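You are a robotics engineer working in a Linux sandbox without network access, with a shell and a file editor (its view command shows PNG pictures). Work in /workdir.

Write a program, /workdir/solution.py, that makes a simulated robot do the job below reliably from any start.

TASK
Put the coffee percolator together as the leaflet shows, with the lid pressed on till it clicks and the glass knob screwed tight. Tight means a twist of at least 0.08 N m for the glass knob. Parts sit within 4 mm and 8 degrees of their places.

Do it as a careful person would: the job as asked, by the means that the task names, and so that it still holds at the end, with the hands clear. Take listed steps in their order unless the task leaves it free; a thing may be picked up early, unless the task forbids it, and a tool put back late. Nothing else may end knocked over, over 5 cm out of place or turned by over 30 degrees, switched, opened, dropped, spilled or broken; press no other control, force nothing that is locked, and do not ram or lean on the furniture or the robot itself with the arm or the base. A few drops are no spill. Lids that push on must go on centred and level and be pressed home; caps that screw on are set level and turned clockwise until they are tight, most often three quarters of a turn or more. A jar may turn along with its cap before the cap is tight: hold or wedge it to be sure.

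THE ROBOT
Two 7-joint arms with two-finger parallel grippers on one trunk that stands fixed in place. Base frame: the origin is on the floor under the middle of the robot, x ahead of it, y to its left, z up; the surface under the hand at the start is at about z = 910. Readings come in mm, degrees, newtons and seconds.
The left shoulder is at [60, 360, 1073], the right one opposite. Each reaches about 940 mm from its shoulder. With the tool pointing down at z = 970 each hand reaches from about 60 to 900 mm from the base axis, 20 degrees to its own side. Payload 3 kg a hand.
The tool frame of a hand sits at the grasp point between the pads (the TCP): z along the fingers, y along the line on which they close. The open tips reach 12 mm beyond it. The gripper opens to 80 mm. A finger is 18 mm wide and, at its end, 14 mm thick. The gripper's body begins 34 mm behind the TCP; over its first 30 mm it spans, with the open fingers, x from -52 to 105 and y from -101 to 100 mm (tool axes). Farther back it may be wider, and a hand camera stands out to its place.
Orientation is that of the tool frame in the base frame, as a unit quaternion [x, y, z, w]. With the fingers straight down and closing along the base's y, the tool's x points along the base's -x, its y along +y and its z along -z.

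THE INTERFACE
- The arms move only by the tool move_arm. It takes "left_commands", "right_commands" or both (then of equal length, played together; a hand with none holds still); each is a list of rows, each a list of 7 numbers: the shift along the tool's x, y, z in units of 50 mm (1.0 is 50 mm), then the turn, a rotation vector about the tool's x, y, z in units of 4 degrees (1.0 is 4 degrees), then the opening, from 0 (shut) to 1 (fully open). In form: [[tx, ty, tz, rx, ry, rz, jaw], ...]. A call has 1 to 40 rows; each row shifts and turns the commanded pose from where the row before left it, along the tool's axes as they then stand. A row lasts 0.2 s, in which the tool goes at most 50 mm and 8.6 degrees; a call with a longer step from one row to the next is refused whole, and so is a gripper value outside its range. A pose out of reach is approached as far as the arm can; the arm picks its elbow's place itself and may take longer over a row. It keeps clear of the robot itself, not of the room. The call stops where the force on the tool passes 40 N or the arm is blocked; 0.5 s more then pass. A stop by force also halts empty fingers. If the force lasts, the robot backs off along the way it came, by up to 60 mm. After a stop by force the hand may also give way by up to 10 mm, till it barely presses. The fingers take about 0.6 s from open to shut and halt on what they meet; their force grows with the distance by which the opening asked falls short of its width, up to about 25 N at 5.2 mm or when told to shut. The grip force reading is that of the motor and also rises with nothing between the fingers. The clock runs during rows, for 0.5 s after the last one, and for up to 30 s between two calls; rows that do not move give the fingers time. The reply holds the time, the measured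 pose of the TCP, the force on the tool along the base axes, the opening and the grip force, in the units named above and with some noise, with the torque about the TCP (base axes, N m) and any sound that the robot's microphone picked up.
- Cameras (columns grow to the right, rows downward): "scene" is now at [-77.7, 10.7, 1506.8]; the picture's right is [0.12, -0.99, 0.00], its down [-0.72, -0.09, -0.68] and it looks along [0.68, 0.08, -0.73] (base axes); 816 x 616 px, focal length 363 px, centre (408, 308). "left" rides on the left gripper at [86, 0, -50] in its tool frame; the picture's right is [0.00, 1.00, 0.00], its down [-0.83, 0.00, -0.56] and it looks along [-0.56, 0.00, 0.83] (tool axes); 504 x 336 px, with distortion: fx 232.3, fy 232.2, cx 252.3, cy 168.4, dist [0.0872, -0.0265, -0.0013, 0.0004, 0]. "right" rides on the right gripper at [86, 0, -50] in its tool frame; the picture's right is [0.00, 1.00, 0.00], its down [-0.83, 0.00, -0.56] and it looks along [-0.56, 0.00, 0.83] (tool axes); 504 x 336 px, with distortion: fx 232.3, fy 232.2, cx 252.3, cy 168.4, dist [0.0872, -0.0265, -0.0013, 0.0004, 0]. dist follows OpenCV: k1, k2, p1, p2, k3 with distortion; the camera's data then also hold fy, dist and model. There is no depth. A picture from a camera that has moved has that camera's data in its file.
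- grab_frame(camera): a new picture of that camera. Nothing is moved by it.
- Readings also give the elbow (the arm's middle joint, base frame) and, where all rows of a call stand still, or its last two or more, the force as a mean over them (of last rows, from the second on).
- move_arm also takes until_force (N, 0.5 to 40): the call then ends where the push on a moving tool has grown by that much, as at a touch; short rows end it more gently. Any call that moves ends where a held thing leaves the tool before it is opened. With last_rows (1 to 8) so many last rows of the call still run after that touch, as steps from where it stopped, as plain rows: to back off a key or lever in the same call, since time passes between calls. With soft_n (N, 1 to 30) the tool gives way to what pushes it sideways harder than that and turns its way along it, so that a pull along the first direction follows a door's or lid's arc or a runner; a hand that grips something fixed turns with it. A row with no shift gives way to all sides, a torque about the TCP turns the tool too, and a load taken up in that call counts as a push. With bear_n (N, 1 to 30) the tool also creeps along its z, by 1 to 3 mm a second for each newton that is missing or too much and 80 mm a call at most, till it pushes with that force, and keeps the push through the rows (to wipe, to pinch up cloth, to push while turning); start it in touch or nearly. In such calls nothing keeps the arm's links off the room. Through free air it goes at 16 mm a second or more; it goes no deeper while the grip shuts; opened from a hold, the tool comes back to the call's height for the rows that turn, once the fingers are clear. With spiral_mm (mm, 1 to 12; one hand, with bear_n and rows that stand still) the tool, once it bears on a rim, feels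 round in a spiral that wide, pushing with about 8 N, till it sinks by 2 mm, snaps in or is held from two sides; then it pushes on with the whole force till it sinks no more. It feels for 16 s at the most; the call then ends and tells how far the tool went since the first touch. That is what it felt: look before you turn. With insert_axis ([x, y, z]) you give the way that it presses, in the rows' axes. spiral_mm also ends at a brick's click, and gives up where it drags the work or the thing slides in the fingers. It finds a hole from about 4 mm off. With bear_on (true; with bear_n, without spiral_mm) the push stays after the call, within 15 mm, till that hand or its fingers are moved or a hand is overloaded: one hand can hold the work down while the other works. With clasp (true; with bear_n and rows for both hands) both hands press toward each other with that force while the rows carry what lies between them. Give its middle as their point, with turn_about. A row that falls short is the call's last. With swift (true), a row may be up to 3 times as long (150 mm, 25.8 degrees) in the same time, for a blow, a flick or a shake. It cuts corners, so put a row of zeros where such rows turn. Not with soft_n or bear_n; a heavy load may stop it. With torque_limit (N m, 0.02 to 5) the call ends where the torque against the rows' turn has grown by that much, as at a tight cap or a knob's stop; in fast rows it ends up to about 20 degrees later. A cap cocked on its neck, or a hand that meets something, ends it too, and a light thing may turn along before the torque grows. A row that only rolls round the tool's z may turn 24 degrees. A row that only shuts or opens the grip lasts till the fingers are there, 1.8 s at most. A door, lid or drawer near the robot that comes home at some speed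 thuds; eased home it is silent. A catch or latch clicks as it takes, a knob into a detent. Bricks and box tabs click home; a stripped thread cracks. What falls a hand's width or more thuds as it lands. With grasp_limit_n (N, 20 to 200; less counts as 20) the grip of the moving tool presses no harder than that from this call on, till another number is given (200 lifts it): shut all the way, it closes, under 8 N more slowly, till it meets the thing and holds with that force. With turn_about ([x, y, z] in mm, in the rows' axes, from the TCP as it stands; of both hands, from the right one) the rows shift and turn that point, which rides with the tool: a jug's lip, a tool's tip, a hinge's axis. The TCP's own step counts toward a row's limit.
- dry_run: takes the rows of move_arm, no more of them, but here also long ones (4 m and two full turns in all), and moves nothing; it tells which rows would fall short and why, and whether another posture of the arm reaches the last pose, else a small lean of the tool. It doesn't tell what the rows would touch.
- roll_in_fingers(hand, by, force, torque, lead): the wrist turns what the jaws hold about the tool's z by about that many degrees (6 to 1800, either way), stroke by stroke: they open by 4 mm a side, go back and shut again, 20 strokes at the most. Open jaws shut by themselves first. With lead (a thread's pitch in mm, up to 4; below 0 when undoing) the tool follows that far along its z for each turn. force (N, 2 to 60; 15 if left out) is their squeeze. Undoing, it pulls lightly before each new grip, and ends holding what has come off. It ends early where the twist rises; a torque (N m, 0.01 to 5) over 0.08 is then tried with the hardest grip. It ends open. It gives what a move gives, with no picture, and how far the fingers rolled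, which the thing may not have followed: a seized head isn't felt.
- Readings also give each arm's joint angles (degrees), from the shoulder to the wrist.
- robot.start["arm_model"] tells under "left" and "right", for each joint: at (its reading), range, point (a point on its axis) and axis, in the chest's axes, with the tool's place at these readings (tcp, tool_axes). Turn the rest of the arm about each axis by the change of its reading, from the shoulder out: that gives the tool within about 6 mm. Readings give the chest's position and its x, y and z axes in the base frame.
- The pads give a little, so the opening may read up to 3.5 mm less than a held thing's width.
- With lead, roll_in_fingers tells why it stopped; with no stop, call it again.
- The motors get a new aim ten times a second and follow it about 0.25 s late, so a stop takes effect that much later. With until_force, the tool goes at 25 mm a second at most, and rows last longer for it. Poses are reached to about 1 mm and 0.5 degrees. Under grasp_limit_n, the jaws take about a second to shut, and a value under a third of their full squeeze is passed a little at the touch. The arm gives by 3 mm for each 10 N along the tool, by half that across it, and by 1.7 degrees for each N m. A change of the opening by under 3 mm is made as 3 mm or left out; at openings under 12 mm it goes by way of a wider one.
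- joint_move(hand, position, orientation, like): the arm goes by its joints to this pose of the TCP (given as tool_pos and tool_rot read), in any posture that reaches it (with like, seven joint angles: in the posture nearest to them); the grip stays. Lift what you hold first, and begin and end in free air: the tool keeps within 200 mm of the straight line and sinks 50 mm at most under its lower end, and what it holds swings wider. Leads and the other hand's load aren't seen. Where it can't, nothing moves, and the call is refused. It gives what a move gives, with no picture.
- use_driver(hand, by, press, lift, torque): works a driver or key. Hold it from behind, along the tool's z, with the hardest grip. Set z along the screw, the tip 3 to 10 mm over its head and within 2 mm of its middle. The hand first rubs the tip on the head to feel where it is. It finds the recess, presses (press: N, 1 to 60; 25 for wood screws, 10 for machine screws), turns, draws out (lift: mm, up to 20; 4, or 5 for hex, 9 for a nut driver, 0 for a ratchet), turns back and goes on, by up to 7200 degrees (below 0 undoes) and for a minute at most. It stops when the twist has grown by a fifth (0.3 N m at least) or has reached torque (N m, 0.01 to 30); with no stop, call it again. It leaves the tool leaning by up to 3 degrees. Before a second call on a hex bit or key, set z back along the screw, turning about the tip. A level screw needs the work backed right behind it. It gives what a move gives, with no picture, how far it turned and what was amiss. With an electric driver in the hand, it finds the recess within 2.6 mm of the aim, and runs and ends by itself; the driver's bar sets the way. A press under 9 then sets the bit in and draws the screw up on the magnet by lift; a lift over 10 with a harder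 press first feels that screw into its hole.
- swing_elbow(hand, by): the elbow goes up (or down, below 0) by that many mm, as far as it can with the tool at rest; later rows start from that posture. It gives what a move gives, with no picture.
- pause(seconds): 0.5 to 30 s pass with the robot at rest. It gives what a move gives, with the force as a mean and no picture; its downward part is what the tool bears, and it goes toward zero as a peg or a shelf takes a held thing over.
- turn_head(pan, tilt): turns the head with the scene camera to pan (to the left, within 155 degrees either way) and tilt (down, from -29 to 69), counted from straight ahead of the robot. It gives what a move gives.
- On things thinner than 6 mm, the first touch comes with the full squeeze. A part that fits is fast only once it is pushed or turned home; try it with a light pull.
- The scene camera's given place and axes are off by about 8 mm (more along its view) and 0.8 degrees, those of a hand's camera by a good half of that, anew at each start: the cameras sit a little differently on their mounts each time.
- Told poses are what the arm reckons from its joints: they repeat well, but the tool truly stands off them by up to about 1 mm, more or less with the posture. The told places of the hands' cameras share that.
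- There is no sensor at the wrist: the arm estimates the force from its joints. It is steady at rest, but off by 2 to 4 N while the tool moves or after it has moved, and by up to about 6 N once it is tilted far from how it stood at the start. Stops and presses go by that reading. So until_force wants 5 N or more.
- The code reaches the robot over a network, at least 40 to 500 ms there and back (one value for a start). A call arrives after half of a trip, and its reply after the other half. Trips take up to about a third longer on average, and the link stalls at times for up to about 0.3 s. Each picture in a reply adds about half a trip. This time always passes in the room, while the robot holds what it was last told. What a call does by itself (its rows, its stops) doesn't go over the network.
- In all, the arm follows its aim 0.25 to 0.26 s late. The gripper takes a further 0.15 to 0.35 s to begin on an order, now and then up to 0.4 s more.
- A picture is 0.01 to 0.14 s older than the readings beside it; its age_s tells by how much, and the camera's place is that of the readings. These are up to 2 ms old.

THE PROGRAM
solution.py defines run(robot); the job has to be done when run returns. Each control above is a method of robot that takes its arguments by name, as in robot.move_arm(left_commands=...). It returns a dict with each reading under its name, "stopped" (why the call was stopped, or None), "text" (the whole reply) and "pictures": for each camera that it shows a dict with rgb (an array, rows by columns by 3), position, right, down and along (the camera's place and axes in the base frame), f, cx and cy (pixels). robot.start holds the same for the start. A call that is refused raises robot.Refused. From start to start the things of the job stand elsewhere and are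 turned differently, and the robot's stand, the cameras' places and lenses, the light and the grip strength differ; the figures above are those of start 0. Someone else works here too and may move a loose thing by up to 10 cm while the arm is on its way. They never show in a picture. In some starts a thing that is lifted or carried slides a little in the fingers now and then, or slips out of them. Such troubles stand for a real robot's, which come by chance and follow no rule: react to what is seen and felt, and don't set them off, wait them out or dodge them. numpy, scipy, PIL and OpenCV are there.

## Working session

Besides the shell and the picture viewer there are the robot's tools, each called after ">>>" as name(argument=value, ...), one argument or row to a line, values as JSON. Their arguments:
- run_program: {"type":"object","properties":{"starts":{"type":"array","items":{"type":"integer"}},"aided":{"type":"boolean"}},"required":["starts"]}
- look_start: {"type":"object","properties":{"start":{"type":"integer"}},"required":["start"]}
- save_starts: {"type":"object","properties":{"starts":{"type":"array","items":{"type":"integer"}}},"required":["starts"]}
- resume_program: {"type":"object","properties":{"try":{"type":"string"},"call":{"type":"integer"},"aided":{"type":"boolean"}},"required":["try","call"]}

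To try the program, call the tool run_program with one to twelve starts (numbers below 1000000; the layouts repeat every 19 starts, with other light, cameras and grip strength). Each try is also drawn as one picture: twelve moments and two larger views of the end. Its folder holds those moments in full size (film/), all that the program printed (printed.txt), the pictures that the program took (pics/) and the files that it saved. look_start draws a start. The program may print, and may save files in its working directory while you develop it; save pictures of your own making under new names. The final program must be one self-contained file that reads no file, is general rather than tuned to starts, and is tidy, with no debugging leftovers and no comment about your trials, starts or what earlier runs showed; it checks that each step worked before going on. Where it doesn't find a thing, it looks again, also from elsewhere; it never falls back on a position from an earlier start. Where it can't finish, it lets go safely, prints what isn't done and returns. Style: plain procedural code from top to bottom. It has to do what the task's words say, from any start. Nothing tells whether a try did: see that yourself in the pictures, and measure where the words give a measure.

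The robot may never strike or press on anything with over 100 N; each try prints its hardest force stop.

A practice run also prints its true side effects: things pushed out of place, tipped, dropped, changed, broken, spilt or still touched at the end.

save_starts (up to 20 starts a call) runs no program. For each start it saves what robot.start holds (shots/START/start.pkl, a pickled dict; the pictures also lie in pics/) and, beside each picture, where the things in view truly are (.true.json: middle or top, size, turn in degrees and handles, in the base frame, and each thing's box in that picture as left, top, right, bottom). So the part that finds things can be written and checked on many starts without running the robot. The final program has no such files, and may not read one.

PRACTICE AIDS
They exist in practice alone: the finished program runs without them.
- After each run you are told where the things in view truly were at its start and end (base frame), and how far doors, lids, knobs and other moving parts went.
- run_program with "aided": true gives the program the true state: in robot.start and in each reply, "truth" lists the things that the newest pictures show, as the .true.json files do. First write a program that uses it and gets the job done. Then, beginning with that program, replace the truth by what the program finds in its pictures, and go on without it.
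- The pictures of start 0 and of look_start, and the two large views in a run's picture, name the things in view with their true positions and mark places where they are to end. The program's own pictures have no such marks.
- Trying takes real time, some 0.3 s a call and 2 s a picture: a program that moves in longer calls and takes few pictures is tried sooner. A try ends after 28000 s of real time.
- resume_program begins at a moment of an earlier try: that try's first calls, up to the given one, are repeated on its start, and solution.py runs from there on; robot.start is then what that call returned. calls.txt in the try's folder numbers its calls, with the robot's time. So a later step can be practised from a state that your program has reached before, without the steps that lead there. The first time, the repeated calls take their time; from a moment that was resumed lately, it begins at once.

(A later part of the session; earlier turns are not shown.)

```bash
cd /workdir; cat src/40_look* src/50_job*
```

```text
# ---------------------------------------------------------------- looking round

def other(hand):
    return 'left' if hand == 'right' else 'right'


def nearer_hand(point):
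    return min(SIDE, key=lambda hand: np.linalg.norm(point - SHOULDER[hand]))


def park(robot, hand):
    goal = np.array([340, 470 * SIDE[hand], 1260, 0, 0])
    if np.linalg.norm(ARM[hand]['at'] - goal[:3]) > 20:
        move(robot, hand, raised(pose_of(hand), max(0, 1225 - ARM[hand]['at'][2])), goal)


def look(robot, hand):
    reply = robot.grab_frame(camera=hand)
    listen(reply)
    return prepare(reply['pictures'][hand], hand)


def viewing_pose(point, yaw, tilt, z, angle):
    """The pose at height z whose camera sees the point at this angle from the fingers' direction."""
    axes = tool_axes(yaw, tilt)
    line = axes @ [-np.sin(np.radians(angle)), 0, np.cos(np.radians(angle))]
    start = point - axes @ CAMERA_IN_TOOL
    return np.r_[start + line * (z - start[2]) / line[2], yaw, tilt]


def survey(robot, middle=40):
    """Pictures of the counter from above, by both hands and from all sides of this y."""
    views = []
    for hand in SIDE:
        park(robot, hand)
    for hand, side in SIDE.items():
        set_jaws(robot, hand, 80)
        move(robot, hand, (580, middle + 130 * side, 1220, -90 * side, -15))
        views.append(look(robot, hand))
        edge = ROOM.setdefault('edge', front_edge(views))
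        for x, y, yaw, tilt in ((150, 400, -100, -20), (280, 400, -180, -25), (290, 150, -195, -35),
                                (130, 130, -185, -10), (90, 260, -10, 5), (130, 330, 80, -15)):
            move(robot, hand, (edge + x, middle + y * side, 1220, yaw * side, tilt))
            views.append(look(robot, hand))
        park(robot, hand)
    ROOM['box'] = (edge - 60, edge + 500, -620, 720)
    return views


def shape_of(name):
    """What to look for and the height of its foot: a pot that has its lid on is told by the lid."""
    return ('lid', PARTS['lid']['seat']) if name == 'pot' and 'lid' in PARTS_IN else (name, 0)


def candidates(views, name, box, count):
    """The likeliest places of a part on the counter, with their scores."""
    shape, height = shape_of(name)
    grid, score = scan(views, shape, box, ROOM['z'] + height)
    grid[..., 2] = ROOM['z']
    depth = grid[..., 0] - ROOM['edge']
    score *= (depth > 0) * np.clip((450 - depth) / 120, 0.3, 1)
    for neighbour, at in PLACE.items():
        if neighbour != name and all(arm['holds'] != neighbour for arm in ARM.values()):
            apart = PARTS[neighbour]['bulk'][0][0] + PARTS[name]['bulk'][0][0] / 2
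            score *= np.linalg.norm(grid - at, axis=-1) > apart - 4
    return peaks(grid, score, count)


def credit(name, at):
    """Less than 1 for a place with little bare counter round it, or where a near look did not show the part."""
    bare = look_up('bare', at + (PARTS[name]['bulk'][0][0] + 20) * CIRCLE).mean()
    misses = sum(missing == name and np.linalg.norm(at - place) < 12 for missing, place in NOT_THERE)
    return np.clip(bare / 0.35, 0.3, 1) * 0.65 ** misses


def find_parts(views):
    """Note the likeliest place of each part that is still on the counter and map what else is there."""
    PLACE.clear()
    FALLEN.clear()
    map_heights(views)
    scores = {}
    for name in ('pot', 'lid', 'basket', 'plate', 'stem', 'knob', 'spring'):
        if name not in PARTS_IN:
            box = (ROOM['edge'] - 60, ROOM['edge'] + 460, -560, 640)
            options = [(at, score * credit(name, at)) for at, score in candidates(views, name, box, 8)]
            PLACE[name], scores[name] = max(options, key=lambda option: option[1])
        if name == 'pot':
            ROOM['handle'], ROOM['handle_seen_at'] = handle_bearing(views, PLACE[name]), PLACE[name]
    map_clutter()
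    log('found', ROOM['handle'], {n: (PLACE[n][:2].round().tolist(), round(float(scores[n]), 2)) for n in PLACE})  #DEV
    return scores


def views_around(robot, point, turns, lowest, angle):
    """Pictures of a point from these sides, each from as low as the room allows."""
    hand = nearer_hand(point)
    park(robot, other(hand))
    set_jaws(robot, hand, 80)
    views = []
    for turn in turns:
        yaw = bearing(SHOULDER[hand], point) + turn * SIDE[hand]
        poses = within_reach(hand, [viewing_pose(point, yaw, 0, z, angle) for z in range(lowest, 1240, 20)])
        cost = crowding(hand_points(hand, poses, 80), columns()) + 0.03 * poses[:, 2]
        travel(robot, hand, poses[cost.argmin()])
        views.append(look(robot, hand))
    return views


def find_handle(robot):
    pot = PLACE['pot']
    views = views_around(robot, pot + 100 * UP, (-170, 70, -50), 1220, 26)
    ROOM['handle'], ROOM['handle_seen_at'] = handle_bearing(views, pot), pot
    log('handle', ROOM['handle'])  #DEV


def spot(view, name):
    """Find a part in one near picture, where it was or moved from there; tells whether it shows."""
    before = PLACE[name]
    shape, height = shape_of(name)
    best = PARTS[shape]['least'], None
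    for at, score in candidates([view], name, before[[0, 0, 1, 1]] + [-170, 170, -170, 170], 4):
        foot, fit = refine(view, shape, at + height * UP, 10.0)
        match = score * fit * (1.6 if np.linalg.norm((foot - before)[:2]) < 6 else 1)
        if match > best[0]:
            best = match, foot - height * UP
    log('spot', name, round(best[0], 2), best[1], off(name, best[1]))  #DEV
    if best[1] is not None:
        PLACE[name] = best[1]
    return best[1] is not None


def search(robot, hand, name):
    """Look for a part that is not where it was: from higher up, then all over the counter."""
    yaw = bearing(SHOULDER[hand], PLACE[name]) - 90 * SIDE[hand]
    travel(robot, hand, viewing_pose(PLACE[name], yaw, 0, 1220, 24))
    if not spot(look(robot, hand), name):
        NOT_THERE.append((name, PLACE[name]))
        search_counter(robot, name)


def look_closer(robot, name):
    """See from close by how the spring or the basket stands or lies; tells whether it is there."""
    middle = PLACE[name] + HULLS[name][1][1] / 2 * FALLEN.get(name, np.eye(3))[:, 2]
    views = views_around(robot, middle, (-180, -110, -40, 30, 90), 1000, 40)
    score, PLACE[name], FALLEN[name] = rest_pose(views, name, middle)
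    if FALLEN[name][2, 2] > 0.9:
        del FALLEN[name]
    return score > 0.1


def search_counter(robot, name):
    """Survey the counter anew for a part, which may have fallen over."""
    for middle in (40, 40, -5, 85):
        views = survey(robot, middle)
        standing = find_parts(views)[name]
        if middle == 40 and name in LYING and standing < 0.5:
            score, foot, axes = find_fallen(views, name)
            if score > LYING[name]['least'] and (name == 'spring' or axes[2, 2] < 0.7):
                PLACE[name], FALLEN[name] = foot, axes
                map_clutter()
        if (name in FALLEN or standing > 0.4) and (name not in ('spring', 'basket') or look_closer(robot, name)):
            return
    raise Unfinished(f'the {name} was not found in a pose that the hands can take it from')


def stem_tip(view, reach=9.0):
    """The point of the counter under the stem's tip, or None if no tip shows near the pot's middle."""
    foot, fit = refine(view, 'tip', PLACE['pot'], reach)
    log('tip', round(fit, 2), (foot - PLACE['pot']).round(1), off('stem', foot))  #DEV
    return foot if fit > 0.2 else None


def collar_is_bare(view, tip):
    """Whether the stem's collar outshines its foot, as it does till the spring covers it."""
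    middle = PLACE['pot'] + 0.45 * (tip - PLACE['pot']) + PARTS['spring']['seat'] * UP
    side = CIRCLE[CIRCLE @ (view['position'] - middle) > 0]
    collar, foot = np.median(sample(view['log'].mean(2), project(view, middle + [6.8 * side, 12 * side])), 1)
    log('collar', round(collar - foot, 2))  #DEV
    return collar - foot > 0.41


# ---------------------------------------------------------------- choosing how to take a part

def grip_height(name, tilt):
    """A tilted finger reaches lower with its corner, so it grips a little higher."""
    tilt = np.radians(np.abs(tilt))
    return PARTS[name]['grip'] + 12 * np.cos(tilt) + 9 * np.sin(tilt) - 12


def round_poses(hand, point, tilts):
    """Poses at a point for every turn that the wrist can take and these tilts."""
    turns = bearing(SHOULDER[hand], point) + SIDE[hand] * np.arange(-195, 100, 15)
    return np.array([[*point, yaw, tilt] for tilt in tilts for yaw in turns])


def reaches_pot(hand, name, pot, tilts):
    tilts = np.atleast_1d(tilts)
    poses = np.tile([*pot, bearing(SHOULDER[hand], pot) + 180, 0], (len(tilts), 1))
    poses[:, 2] += PARTS[name]['entry'] + PARTS[name]['grip'] + 14
    poses[:, 4] = tilts
    return (stretch(hand, poses) < REACH - 4) & (tilts >= -25)


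def miss_cost(hand, poses):
    """Cost of poses for being like one that came to nothing."""
    return sum(60 * (np.abs(poses - pose) < [12, 12, 12, 40, 15]).all(1) for by, pose in MISSED_GRASPS if by == hand)


def standing_grasps(hand, name, at):
    """Poses that take a standing part from above, and what each costs by itself."""
    poses = round_poses(hand, at, (0, -12, -24, -36, -46))
    poses[:, 2] += grip_height(name, poses[:, 4])
    return poses, 0.5 * np.abs(poses[:, 4])


def righting_tilt(name, poses):
    """For grasps across a fallen part: the tilt at which the hand sets it down, and how far it then still leans.

    The spring may stand on either end."""
    axis = FALLEN[name][:, 2]
    sense = np.sign(np.cos(np.radians(poses[..., 3] - bearing((0, 0), axis))))
    if name == 'spring':
        sense = -np.sign(poses[..., 4])
    upright = poses[..., 4] + sense * np.degrees(np.arccos(axis[2]))
    tilt = np.clip(upright, *LYING[name]['limits'])
    return tilt, np.abs(upright - tilt)


def lying_grasps(hand, name, at):
    """Poses that take a fallen part across its axis, and what each costs by itself."""
    axis = FALLEN[name][:, 2]
    middle = bearing(SHOULDER[hand], at) - 47 * SIDE[hand]
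    turns = [wrapped(bearing((0, 0), axis) + flip - middle) for flip in (0, 180)]
    poses = np.array([backed(np.r_[at + waist * axis, middle + turn, tilt], 4) for waist in LYING[name]['waists']
                      for turn in turns if abs(turn) < 150 for tilt in LYING[name]['tilts']])
    points = hand_points(hand, poses, PARTS[name]['opening'])
    short = np.maximum(ROOM['z'] + 1 - points[:, :16, 2].min(1), 0)
    poses[:, 2] += short
    grounded = points[:, 16:, 2].min(1) + short < ROOM['z'] + 5
    return poses, 0.1 * righting_tilt(name, poses)[1] ** 2 + short ** 2 + 1000 * grounded


def grasps(name, at):
    """Per hand: the poses that take a part from here, their points and their cost apart from the pot."""
    found = {}
    for hand in SIDE:
        poses, cost = (lying_grasps if name in FALLEN else standing_grasps)(hand, name, at)
        reached = np.maximum(stretch(hand, poses), stretch(hand, raised(poses, 45))) < REACH + 3
        if reached.any():
            poses, cost = poses[reached], cost[reached]
            points = hand_points(hand, poses, PARTS[name]['opening'])
            turn = np.abs(poses[:, 3] - bearing(SHOULDER[hand], at) + 60 * SIDE[hand])
            cost = cost + crowding(points, columns(skip=[name, 'pot'])) + 0.01 * turn
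            found[hand] = poses, points, cost + 0.01 * stretch(hand, poses) + miss_cost(hand, poses)
    return found


def best_grasp(name, found, pot):
    """(cost, hand, pose, whether that hand can go on to the pot with this tilt)."""
    best = 1000.0, None, None, False
    for hand, (poses, points, cost) in found.items():
        direct = reaches_pot(hand, name, pot, poses[:, 4]) & (name not in FALLEN)
        cost = cost + gap_cost(gaps_to(points, pot_columns(pot)).min(-1)) + 45 * ~direct
        k = cost.argmin()
        if cost[k] < best[0]:
            best = cost[k], hand, poses[k], direct[k]
    return best


def free_spots(name, radius):
    """Places on the bare counter with room for a part of this radius."""
    edge = ROOM['edge']
    spots = level_grid((edge + radius + 8, edge + 270 - radius, -400, 500), ROOM['z'], 15.0).reshape(-1, 3)
    room = np.minimum(look_up('to_any', spots), gaps_to(spots, columns(skip=[name])))
    return spots[room > radius + 12]


def overreach(pot):
    """Cost of a place of the pot for the hand that has to work upright on top of it."""
    excess = stretch(nearer_hand(pot), [*(pot + 200 * UP), 0, 0]) - REACH
    return 600 * (excess > 0) + max(excess + 30, 0)


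# ---------------------------------------------------------------- taking, carrying and setting down

def holding(hand):
    return ARM[hand]['holds'] and abs(ARM[hand]['width'] - ARM[hand]['held_width']) < 3


def take_hold(hand, name, foot, width):
    """Note how the part lies in the shut fingers; tells whether they are as far apart as it is wide."""
    arm = ARM[hand]
    arm.update(holds=name, held_width=width, upright=arm['tilt'], part=(foot - arm['at']) @ arm['axes'] * [1, 0, 1])
    return holding(hand)


def let_go(robot, hand, opening, by=70, away=raised):
    set_jaws(robot, hand, opening)
    ARM[hand]['holds'] = None
    move(robot, hand, away(pose_of(hand), by), step=20.0)


def come_over(robot, hand, name, pose, heights):
    """Come down over a part, looking at it at each height; the corrected pose, or None if that is off."""
    for height in heights:
        before = PLACE[name]
        if not travel(robot, hand, raised(pose, height)) and ARM[hand]['stopped']:
            MISSED_GRASPS.append((hand, pose))
            move(robot, hand, raised(pose_of(hand), 60))
            return None
        if not spot(look(robot, hand), name):
            MISSED_GRASPS.append((hand, pose))
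            search(robot, hand, name)
            return None
        if np.linalg.norm(PLACE[name] - before) > 10:
            return None
        pose = pose + np.r_[PLACE[name] - before, 0, 0]
    return pose


def close_in(robot, hand, pose, away=raised):
    """Bring the open fingers the last stretch and shut them; tells whether they got there."""
    if move(robot, hand, away(pose, 30)) and move(robot, hand, pose, step=5.0, until_force=8):
        set_jaws(robot, hand, 0)
        return True
    return False


def pick(robot, name, hand, pose):
    """Take a standing part and lift it a little; tells whether the fingers got hold of it."""
    park(robot, other(hand))
    set_jaws(robot, hand, PARTS[name]['opening'])
    pose = come_over(robot, hand, name, pose, (150, 55))
    if pose is None:
        return False
    if close_in(robot, hand, pose) and take_hold(hand, name, PLACE[name], PARTS[name]['width']):
        move(robot, hand, raised(pose, 25), step=10.0)
        return True
    MISSED_GRASPS.append((hand, pose))
    let_go(robot, hand, PARTS[name]['opening'])
    return False


def pick_fallen(robot, name, hand, pose):
    """Take a fallen part and note the tilt that rights it; tells whether the fingers got hold of it."""
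    arm, opening = ARM[hand], PARTS[name]['opening']
    park(robot, other(hand))
    set_jaws(robot, hand, opening)
    there = travel(robot, hand, raised(backed(pose, 40), 40))
    look(robot, hand)  #DEV
    if not (there and close_in(robot, hand, pose, backed) and take_hold(hand, name, PLACE[name], PARTS[name]['width'])):
        MISSED_GRASPS.append((hand, pose))
        let_go(robot, hand, opening, 40, backed)
        search_counter(robot, name)
        return False
    tilt = righting_tilt(name, pose)[0]
    rings = np.array([radius * CIRCLE + height * UP for radius, height in EDGES[name]]) @ FALLEN.pop(name).T
    rings = (PLACE[name] + rings - arm['at']) @ arm['axes'] @ tool_axes(0, tilt).T
    foot = min(rings.mean(1), key=lambda middle: middle[2])
    foot[2] = min(rings[..., 2].min() - 1, hand_points(hand, [0, 0, 1000, 0, tilt], opening)[0, :, 2].min() - 1005)
    arm.update(upright=tilt, part=foot @ tool_axes(0, tilt))
    log('righting', tilt, foot, rings[..., 2].min())  #DEV
    move(robot, hand, raised(pose, 40), step=10.0)
    return True


def carrying_pose(hand, foot, yaw):
    """The pose that brings the held part upright with its foot at this point."""
    arm = ARM[hand]
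    return np.r_[foot - tool_axes(yaw, arm['upright']) @ arm['part'], yaw, arm['upright']]


def set_down(robot, hand, at, pose):
    """Set the held part down with this pose, unless it is lost on the way; tells whether it is there."""
    name = ARM[hand]['holds']
    if not holding(hand) or not travel(robot, hand, raised(pose, 25)) or not holding(hand):
        return False
    move(robot, hand, raised(pose, -2), step=3.0, until_force=6)
    PLACE[name] = at
    let_go(robot, hand, PARTS[name]['opening'])
    return True


def set_aside(robot, hand, avoid=None):
    """Set the held part down where a hand can best take it to the pot, clear of the points to avoid."""
    name = ARM[hand]['holds']
    radius, top = np.max(PARTS[name]['bulk'], 0)
    options = []
    for at in free_spots(name, radius)[::5]:
        poses = np.array([carrying_pose(hand, at, pose[3]) for pose in round_poses(hand, at, [0])])
        poses = poses[stretch(hand, raised(poses, 45)) < REACH]
        if len(poses) and (avoid is None or gaps_to(avoid, [(*at[:2], radius, at[2] + top)]).min() > 30):
            cost = crowding(hand_points(hand, poses, PARTS[name]['opening']), columns(skip=[name]))
            cost += 0.1 * np.abs(poses[:, 4]) * np.abs(poses[:, 3] - bearing(SHOULDER[hand], at) + 60 * SIDE[hand]) / 90
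            onward = best_grasp(name, grasps(name, at), PLACE['pot'])
            total = cost.min() + onward[0] + 100 * (not onward[3]) + 0.02 * np.linalg.norm(at - PLACE[name])
            options.append((total, at, poses[cost.argmin()]))
    for total, at, pose in sorted(options, key=lambda option: option[0])[:3]:
        log('aside', name, round(total), at, pose)  #DEV
        if set_down(robot, hand, at, pose) or not holding(hand):
            return
        move(robot, hand, raised(pose_of(hand), 40))
    raise Unfinished(f'there is no room to set the {name} down')


def clear_the_way(robot, name):
    """Set aside the loose part that most bars the way to this one; tells whether there was one."""
    options = []
    for neighbour in [part for part in PLACE if part not in (name, 'pot')]:
        at = PLACE.pop(neighbour)
        cost, *wanted, _ = best_grasp(name, grasps(name, PLACE[name]), PLACE['pot'])
        PLACE[neighbour] = at
        taking, hand, pose, _ = best_grasp(neighbour, grasps(neighbour, at), PLACE['pot'])
        if max(cost, taking) < 300:
            options.append((cost + taking, neighbour, hand, pose, wanted))
    if options:
        _, neighbour, hand, pose, wanted = min(options, key=lambda option: option[0])
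        if pick(robot, neighbour, hand, pose):
            set_aside(robot, hand, avoid=hand_points(*wanted, PARTS[name]['opening']))
        if ARM[hand]['holds']:
            let_go(robot, hand, 60)
            search_counter(robot, neighbour)
    return bool(options)


def rim_grasp(to):
    """(cost, hand, pose) of the best pinch of the pot's rim for taking it to this place."""
    pot = PLACE['pot']
    best = 1000.0, None, None
    for hand in SIDE:
        for side in (90, -90):
            poses = round_poses(hand, pot + 135 * UP, [0])
            poses[:, :3] += 49 * np.array([heading(yaw + side) for yaw in poses[:, 3]])
            cost = 1000.0 * (np.abs(wrapped(2 * (poses[:, 3] + side - ROOM['handle']))) < 50) + miss_cost(hand, poses)
            for ends in (poses, poses + np.r_[to - pot, 0, 0]):
                turn = np.abs(ends[:, 3] - bearing(SHOULDER[hand], ends[0]) + 45 * SIDE[hand])
                cost += crowding(hand_points(hand, ends, 24), columns(skip=['pot']))
                cost += 1000 * ((stretch(hand, raised(ends, 25)) > REACH + 3) | (turn > 152))
                cost += 0.005 * stretch(hand, ends)
            if cost.min() < best[0]:
                best = cost.min(), hand, poses[cost.argmin()]
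    return best


def way_is_free(start, end):
    """Whether the pot, its handle and its spout pass everything on the straight way."""
    way = np.linspace(start, end, 12)
    cylinders = columns(skip=['pot'])
    gaps = [gaps_to(way, cylinders) - 54, look_up('to_any', way) - 56, look_up('to_tall', way) - 110]
    gaps += [gaps_to(way + out * heading(ROOM['handle']) + 35 * UP, cylinders) - 18 for out in (-80, 80)]
    return all(gap.min() >= min(gap[0] - 3, 8) for gap in gaps)


def better_pot_place(names):
    """Where to move the pot if no hand reaches over it upright or it bars the way to a part; else None."""
    pot = PLACE['pot']
    found = {name: grasps(name, PLACE[name]) for name in names}

    def trouble(at):
        costs = [best_grasp(name, found[name], at)[0] for name in names] + [overreach(at)]
        urgent = len(costs) if names[0] == 'lid' else 1
        return sum(costs[:urgent]) + np.minimum(costs[urgent:], 170).sum()

    best = trouble(pot) - 120, None
    for at in free_spots('pot', 54):
        if np.linalg.norm(at - pot) < 220 and way_is_free(pot, at):
            cost = trouble(at) + 0.1 * np.linalg.norm(at - pot)
            if cost < best[0]:
                best = min(best, (cost + rim_grasp(at)[0], at), key=lambda option: option[0])
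    log('room', round(trouble(pot)), round(best[0]), best[1])  #DEV
    return best[1]


def move_pot(robot, to):
    """Pinch the pot's rim and set it down at this place."""
    _, hand, pose = rim_grasp(to)
    park(robot, other(hand))
    set_jaws(robot, hand, 24)
    pose = come_over(robot, hand, 'pot', pose, (150, 60))
    if pose is None:
        return
    shift = np.r_[to - PLACE['pot'], 0, 0]
    if close_in(robot, hand, pose) and 0.5 < ARM[hand]['width'] < 8:
        move(robot, hand, raised(pose, 6), raised(pose + shift, 6), raised(pose + shift, 1), step=10.0)
        PLACE['pot'] = PLACE['pot'] + (ARM[hand]['at'] - pose[:3]) * [1, 1, 0]
    else:
        MISSED_GRASPS.append((hand, pose))
    let_go(robot, hand, 24, 110)
    if not spot(look(robot, hand), 'pot'):
        search(robot, hand, 'pot')
```

```bash
cd /workdir; cat src/60_fit*; cat dev/ed.py; cat dev/x12.py
```

```text
# ---------------------------------------------------------------- putting the parts in

def pot_yaw(hand, foot):
    """The turn of the hand with the most room and reach over the pot."""
    poses = np.array([carrying_pose(hand, foot, pose[3]) for pose in round_poses(hand, foot, [0])])
    turn = np.abs(poses[:, 3] - bearing(SHOULDER[hand], foot) + 150 * SIDE[hand])
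    cost = crowding(hand_points(hand, poses, 40), columns(skip=PARTS)) + 0.05 * turn
    return poses[np.argmin(cost + 10 * np.maximum(stretch(hand, raised(poses, 14)) - REACH, 0)), 3]


def line_up(view, name):
    """The point of the counter under the axis that the part goes onto, or None if that does not show."""
    before = PLACE['pot']
    if not spot(view, 'pot') or np.linalg.norm(PLACE['pot'] - before) > 10:
        return None
    return stem_tip(view) if name in ('spring', 'basket', 'plate') else PLACE['pot']


def lowest_pose(hand, axis, height, yaw):
    """The pose that brings the held part's foot down to this height, or as near as the pot's rim lets the hand."""
    pose = carrying_pose(hand, axis + height * UP, yaw)
    return raised(pose, max(axis[2] + 141 - hand_points(hand, pose, 40)[0, 16:65, 2].min(), 0))


def lower_in(robot, hand, axis, yaw):
    """Lower the held part along the axis till it touches; tells whether it got deep enough."""
    arm = ARM[hand]
    name = arm['holds']
    part = PARTS[name]
    move(robot, hand, lowest_pose(hand, axis, part['let_go'] + (0.5 if name == 'knob' else -0.5), yaw),
         step=2.5, until_force=6)
    short = arm['at'][2] - carrying_pose(hand, axis + part['let_go'] * UP, yaw)[2]
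    log('depth', name, round(short, 1))  #DEV
    if name not in ('lid', 'knob') and short > 0.5 * (part['entry'] - part['let_go']):
        return False
    if name == 'basket' and np.linalg.norm(PLACE['pot'] - axis) > 1.5:
        move(robot, hand, pose_of(hand) + np.r_[PLACE['pot'] - axis, 0, 0], step=1.5)
    return True


def put_in(robot, hand):
    """Carry the held part over the pot, line it up and lower it; tells whether it was let go in its place."""
    arm = ARM[hand]
    name = arm['holds']
    part = PARTS[name]
    for attempt in range(5):
        pot = PLACE['pot']
        if not holding(hand) or not reaches_pot(hand, name, pot, arm['upright'])[0]:
            break
        yaw = pot_yaw(hand, pot + part['entry'] * UP)
        height, angle = part['view']
        travel(robot, hand, viewing_pose(pot + 135 * UP, yaw, arm['upright'], pot[2] + height + 15 * attempt, angle))
        axis = line_up(look(robot, hand), name) if holding(hand) else None
        if axis is None:
            continue
        move(robot, hand, *[carrying_pose(hand, axis + (part['entry'] + by) * UP, yaw) for by in (22, 8)], step=15.0)
        look(robot, hand)  #DEV
        if holding(hand) and lower_in(robot, hand, axis, yaw) and holding(hand):
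            look(robot, hand)  #DEV
            let_go(robot, hand, part['opening'], 45)
            return True
        move(robot, hand, carrying_pose(hand, axis + (part['entry'] + 22) * UP, yaw), step=10.0)
    if holding(hand):
        set_aside(robot, hand)
    if not arm['holds']:
        search(robot, hand, 'pot')
    return False


def seat_error(view, name):
    """How far the picture shows the part off the pot's axis, or None if it does not show it at its height."""
    if not spot(view, 'pot'):
        return None
    if name in ('stem', 'spring'):
        tip = stem_tip(view, 17.0 if name == 'stem' else 9.0)
        return None if tip is None or name == 'spring' and collar_is_bare(view, tip) else tip - PLACE['pot']
    foot, fit = refine(view, name, PLACE['pot'] + PARTS[name]['seat'] * UP)
    log('sits', name, round(fit, 2), (foot - PLACE['pot']).round(1))  #DEV
    return (foot - PLACE['pot']) * [1, 1, 0] if fit > {'basket': 0.3, 'plate': 0.3, 'lid': 0.2, 'knob': 0.1}[name] else None


def look_at_seat(robot, hand, name):
    """Look at the pot, from other sides if need be; gives the part's seat_error."""
    PARTS_IN.append(name)
    at = PLACE.pop(name)
    poses = [(ARM[hand]['yaw'], ARM[hand]['tilt'])]
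    poses += [(bearing(SHOULDER[hand], PLACE['pot']) + turn * SIDE[hand], 0) for turn in (-90, 0)]
    for yaw, tilt in poses:
        travel(robot, hand, viewing_pose(PLACE['pot'] + 135 * UP, yaw, tilt, PLACE['pot'][2] + 235, 22))
        error = seat_error(look(robot, hand), name)
        if error is not None:
            break
    PLACE[PARTS_IN.pop()] = at
    return error


def take_back(robot, hand, name, axis):
    """Grip a part that sits wrong in the pot and lift it clear; tells whether the fingers got hold of it."""
    arm, part = ARM[hand], PARTS[name]
    arm['part'] = -grip_height(name, arm['upright']) * UP @ tool_axes(0, arm['upright'])
    pose = lowest_pose(hand, axis, part['seat'] + 2 * (name == 'lid'), pot_yaw(hand, axis + part['entry'] * UP))
    set_jaws(robot, hand, part['opening'])
    travel(robot, hand, raised(pose, 60))
    if close_in(robot, hand, pose) and take_hold(hand, name, axis + part['seat'] * UP, part['width']):
        move(robot, hand, raised(pose, part['entry'] - part['seat'] + 22), step=10.0)
        return True
    let_go(robot, hand, part['opening'])
    return False


def bring_to_pot(robot, hand, name):
    """Put the held part in and see that it sits right; tells whether it does, else it is back on the counter."""
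    arm = ARM[hand]
    for _ in range(4):
        if not put_in(robot, hand):
            if not arm['holds']:
                return False
            log('LOST', name)  #DEV
            let_go(robot, hand, 60)
            if np.linalg.norm((arm['at'] - PLACE['pot'])[:2]) > 70:
                break
        error = look_at_seat(robot, hand, name)
        if error is not None and (name != 'stem' or np.linalg.norm(error) < 3):
            return True
        if name == 'spring' or not take_back(robot, hand, name, PLACE['pot'] + (0 if error is None else error)):
            break
    else:
        raise Unfinished(f'the {name} does not sit right in the pot')
    search_counter(robot, name)
    return False


def fit_part(robot, name):
    looked_again = False
    for _ in range(16):
        if np.linalg.norm(PLACE['pot'] - ROOM['handle_seen_at']) > 10:
            find_handle(robot)
        to = better_pot_place(ORDER[ORDER.index(name):]) if name != 'knob' else None
        if to is not None:
            move_pot(robot, to)
            continue
        cost, hand, pose, direct = best_grasp(name, grasps(name, PLACE[name]), PLACE['pot'])
        log('grasp', name, round(cost), hand, pose, direct)  #DEV
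        if cost > 300:
            if not clear_the_way(robot, name):
                if looked_again:
                    raise Unfinished(f'no hand gets at the {name}')
                NOT_THERE.append((name, PLACE[name]))
                search_counter(robot, name)
                looked_again = True
        elif not (pick_fallen if name in FALLEN else pick)(robot, name, hand, pose):
            continue
        elif not direct:
            set_aside(robot, hand)
            if ARM[hand]['holds']:
                log('LOST', name)  #DEV
                let_go(robot, hand, 60)
                search_counter(robot, name)
        elif bring_to_pot(robot, hand, name):
            PARTS_IN.append(name)
            del PLACE[name]
            return
    raise Unfinished(f'the {name} would not go into its place')


# ---------------------------------------------------------------- pressing the lid home and screwing the knob tight

def upright_over_pot(robot, turn):
    """Bring an open hand upright over the lid; gives the hand and its pose for gripping the knob."""
    for _ in range(5):
        pot = PLACE['pot']
        hand = nearer_hand(pot)
        park(robot, other(hand))
        set_jaws(robot, hand, 44)
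        pose = np.r_[pot + 178 * UP, bearing(SHOULDER[hand], pot) - 60 * SIDE[hand] + turn, 0]
        pose = come_over(robot, hand, 'pot', pose, (55,))
        if pose is not None:
            return hand, pose
    raise Unfinished('the hand does not get over the lid')


def close_lid(robot):
    """Press on the lid with a finger on each side of its neck, harder and harder, till it clicks."""
    for turn in (0, -70, 45):
        hand, pose = upright_over_pot(robot, turn)
        move(robot, hand, pose, step=10.0)
        move(robot, hand, raised(pose, -30), step=2.0, until_force=6)
        for force in (12, 22, 30):
            if not ROOM['latched']:
                take_readings(hand, robot.move_arm(**{hand + '_commands': [[0.0] * 6 + [44 / 80]] * 8}, bear_n=force))
        move(robot, hand, raised(pose, 50), step=15.0)
        log('latched', ROOM['latched'])  #DEV
        if ROOM['latched']:
            return
    raise Unfinished('the lid did not click home')


def turn_knob(robot, sweep, press):
    """One clockwise stroke, pressing down so that the lid stays on and the counter holds the pot back.

    Gives the twist at the stroke's end, or None if the fingers did not get hold of the knob."""
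    hand, pose = upright_over_pot(robot, sweep / 2)
    arm, twist = ARM[hand], None
    if close_in(robot, hand, pose) and abs(arm['width'] - PARTS['knob']['width']) < 3:
        rest, roll = [[0.0] * 7] * 4, [[0.0] * 5 + [1.5 * np.sign(sweep).item(), 0.0]] * (abs(sweep) // 6)
        take_readings(hand, robot.move_arm(**{hand + '_commands': rest + roll + rest}, bear_n=press))
        loaded = arm['twist']
        set_jaws(robot, hand, 44)
        twist = loaded - arm['twist']
    let_go(robot, hand, 44, 60)
    log('twist', sweep, press, twist)  #DEV
    return twist


def screw_knob(robot):
    """Turn the knob past its thread's one turn, till two strokes in a row end with a twist well over tight."""
    turned = firm = 0
    for _ in range(18):
        sweep = 132 if turned < 360 else 36
        twist = turn_knob(robot, sweep, 16 if turned < 240 else 22 if turned < 480 else 28)
        if twist is None:
            continue
        turned, firm = turned + sweep, (firm + 1) * (twist > 0.12)
        if not ROOM['latched']:
            close_lid(robot)
            turn_knob(robot, -72, 28)
            turned, firm = turned - 72, 0
        elif firm == 2 and turned > 360:
            return
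        elif firm == 2:
            turn_knob(robot, -132, 28)
            turned = firm = 0
    raise Unfinished('the knob is not tight')


def clear_hands(robot):
    """Put back what a hand still holds and take both hands away."""
    for hand in SIDE:
        name = ARM[hand]['holds']
        if name and not set_down(robot, hand, PLACE[name], carrying_pose(hand, PLACE[name], ARM[hand]['yaw'])):
            let_go(robot, hand, 80)
        park(robot, hand)


def run(robot):
    wake_arms(robot)
    try:
        views = ROOM['first'] = survey(robot)
        ROOM['z'] = calibrate(views, ROOM['box'])[0]
        log('cal', ROOM['edge'], ROOM['z'], ARM['left']['fix'].round(2), ARM['right']['fix'].round(2))  #DEV
        pickle.dump((ROOM['z'], ARM['left']['fix'], ARM['right']['fix'], ROOM['edge']), open('cal.pk', 'wb'))  #DEV
        find_parts(views)
        for name in ORDER:
            fit_part(robot, name)
            if name == 'lid':
                close_lid(robot)
        screw_knob(robot)
    except (Unfinished, robot.Refused) as trouble:
        print('Not done:', trouble, '- in the pot so far:', ', '.join(PARTS_IN) or 'nothing')
    clear_hands(robot)
def sub(f,a,b,n=1):
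    f='/workdir/src/'+[x for x in __import__('os').listdir('/workdir/src') if x.startswith(f)][0]
    s=open(f).read(); assert s.count(a)==n,(f,a,s.count(a)); open(f,'w').write(s.replace(a,b))
def run(robot):
    wake_arms(robot); S=robot.start
    print(list(S.keys())); print([ (j['range']) for j in S['arm_model']['right']['joints']] if 'joints' in S['arm_model']['right'] else S['arm_model']['right'])
    def show(tag,hand):
        r=robot.pause(seconds=0.5); k=[k for k in r if k.startswith(hand) and 'joint' in k][0]; print(tag,hand,r[k],r[hand+'_elbow'],r[hand+'_tool_pos']); return r,r[k]
    for hand,side in SIDE.items():
        show('start',hand); park(robot,hand); r,home=show('park',hand)
        for n in range(3):
            move(robot, hand, (580, 40 + 130 * side, 1220, -90 * side, -15))
            for x, y, yaw, tilt in ((150, 400, -100, -20), (280, 400, -180, -25), (290, 150, -195, -35),(130, 130, -185, -10), (90, 260, -10, 5), (130, 330, 80, -15)):
                move(robot, hand, (590 + x, 40 + y * side, 1220, yaw * side, tilt))
                if n==0: show('   ',hand)
            park(robot,hand); show('loop',hand)
        q=robot.joint_move(hand=hand,position=r[hand+'_tool_pos'],orientation=r[hand+'_tool_rot'],like=home); print(q['text'][:200].replace('\n',' | '), q['time_s'],q['stopped']); take_readings(hand,q); show('after',hand)
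```

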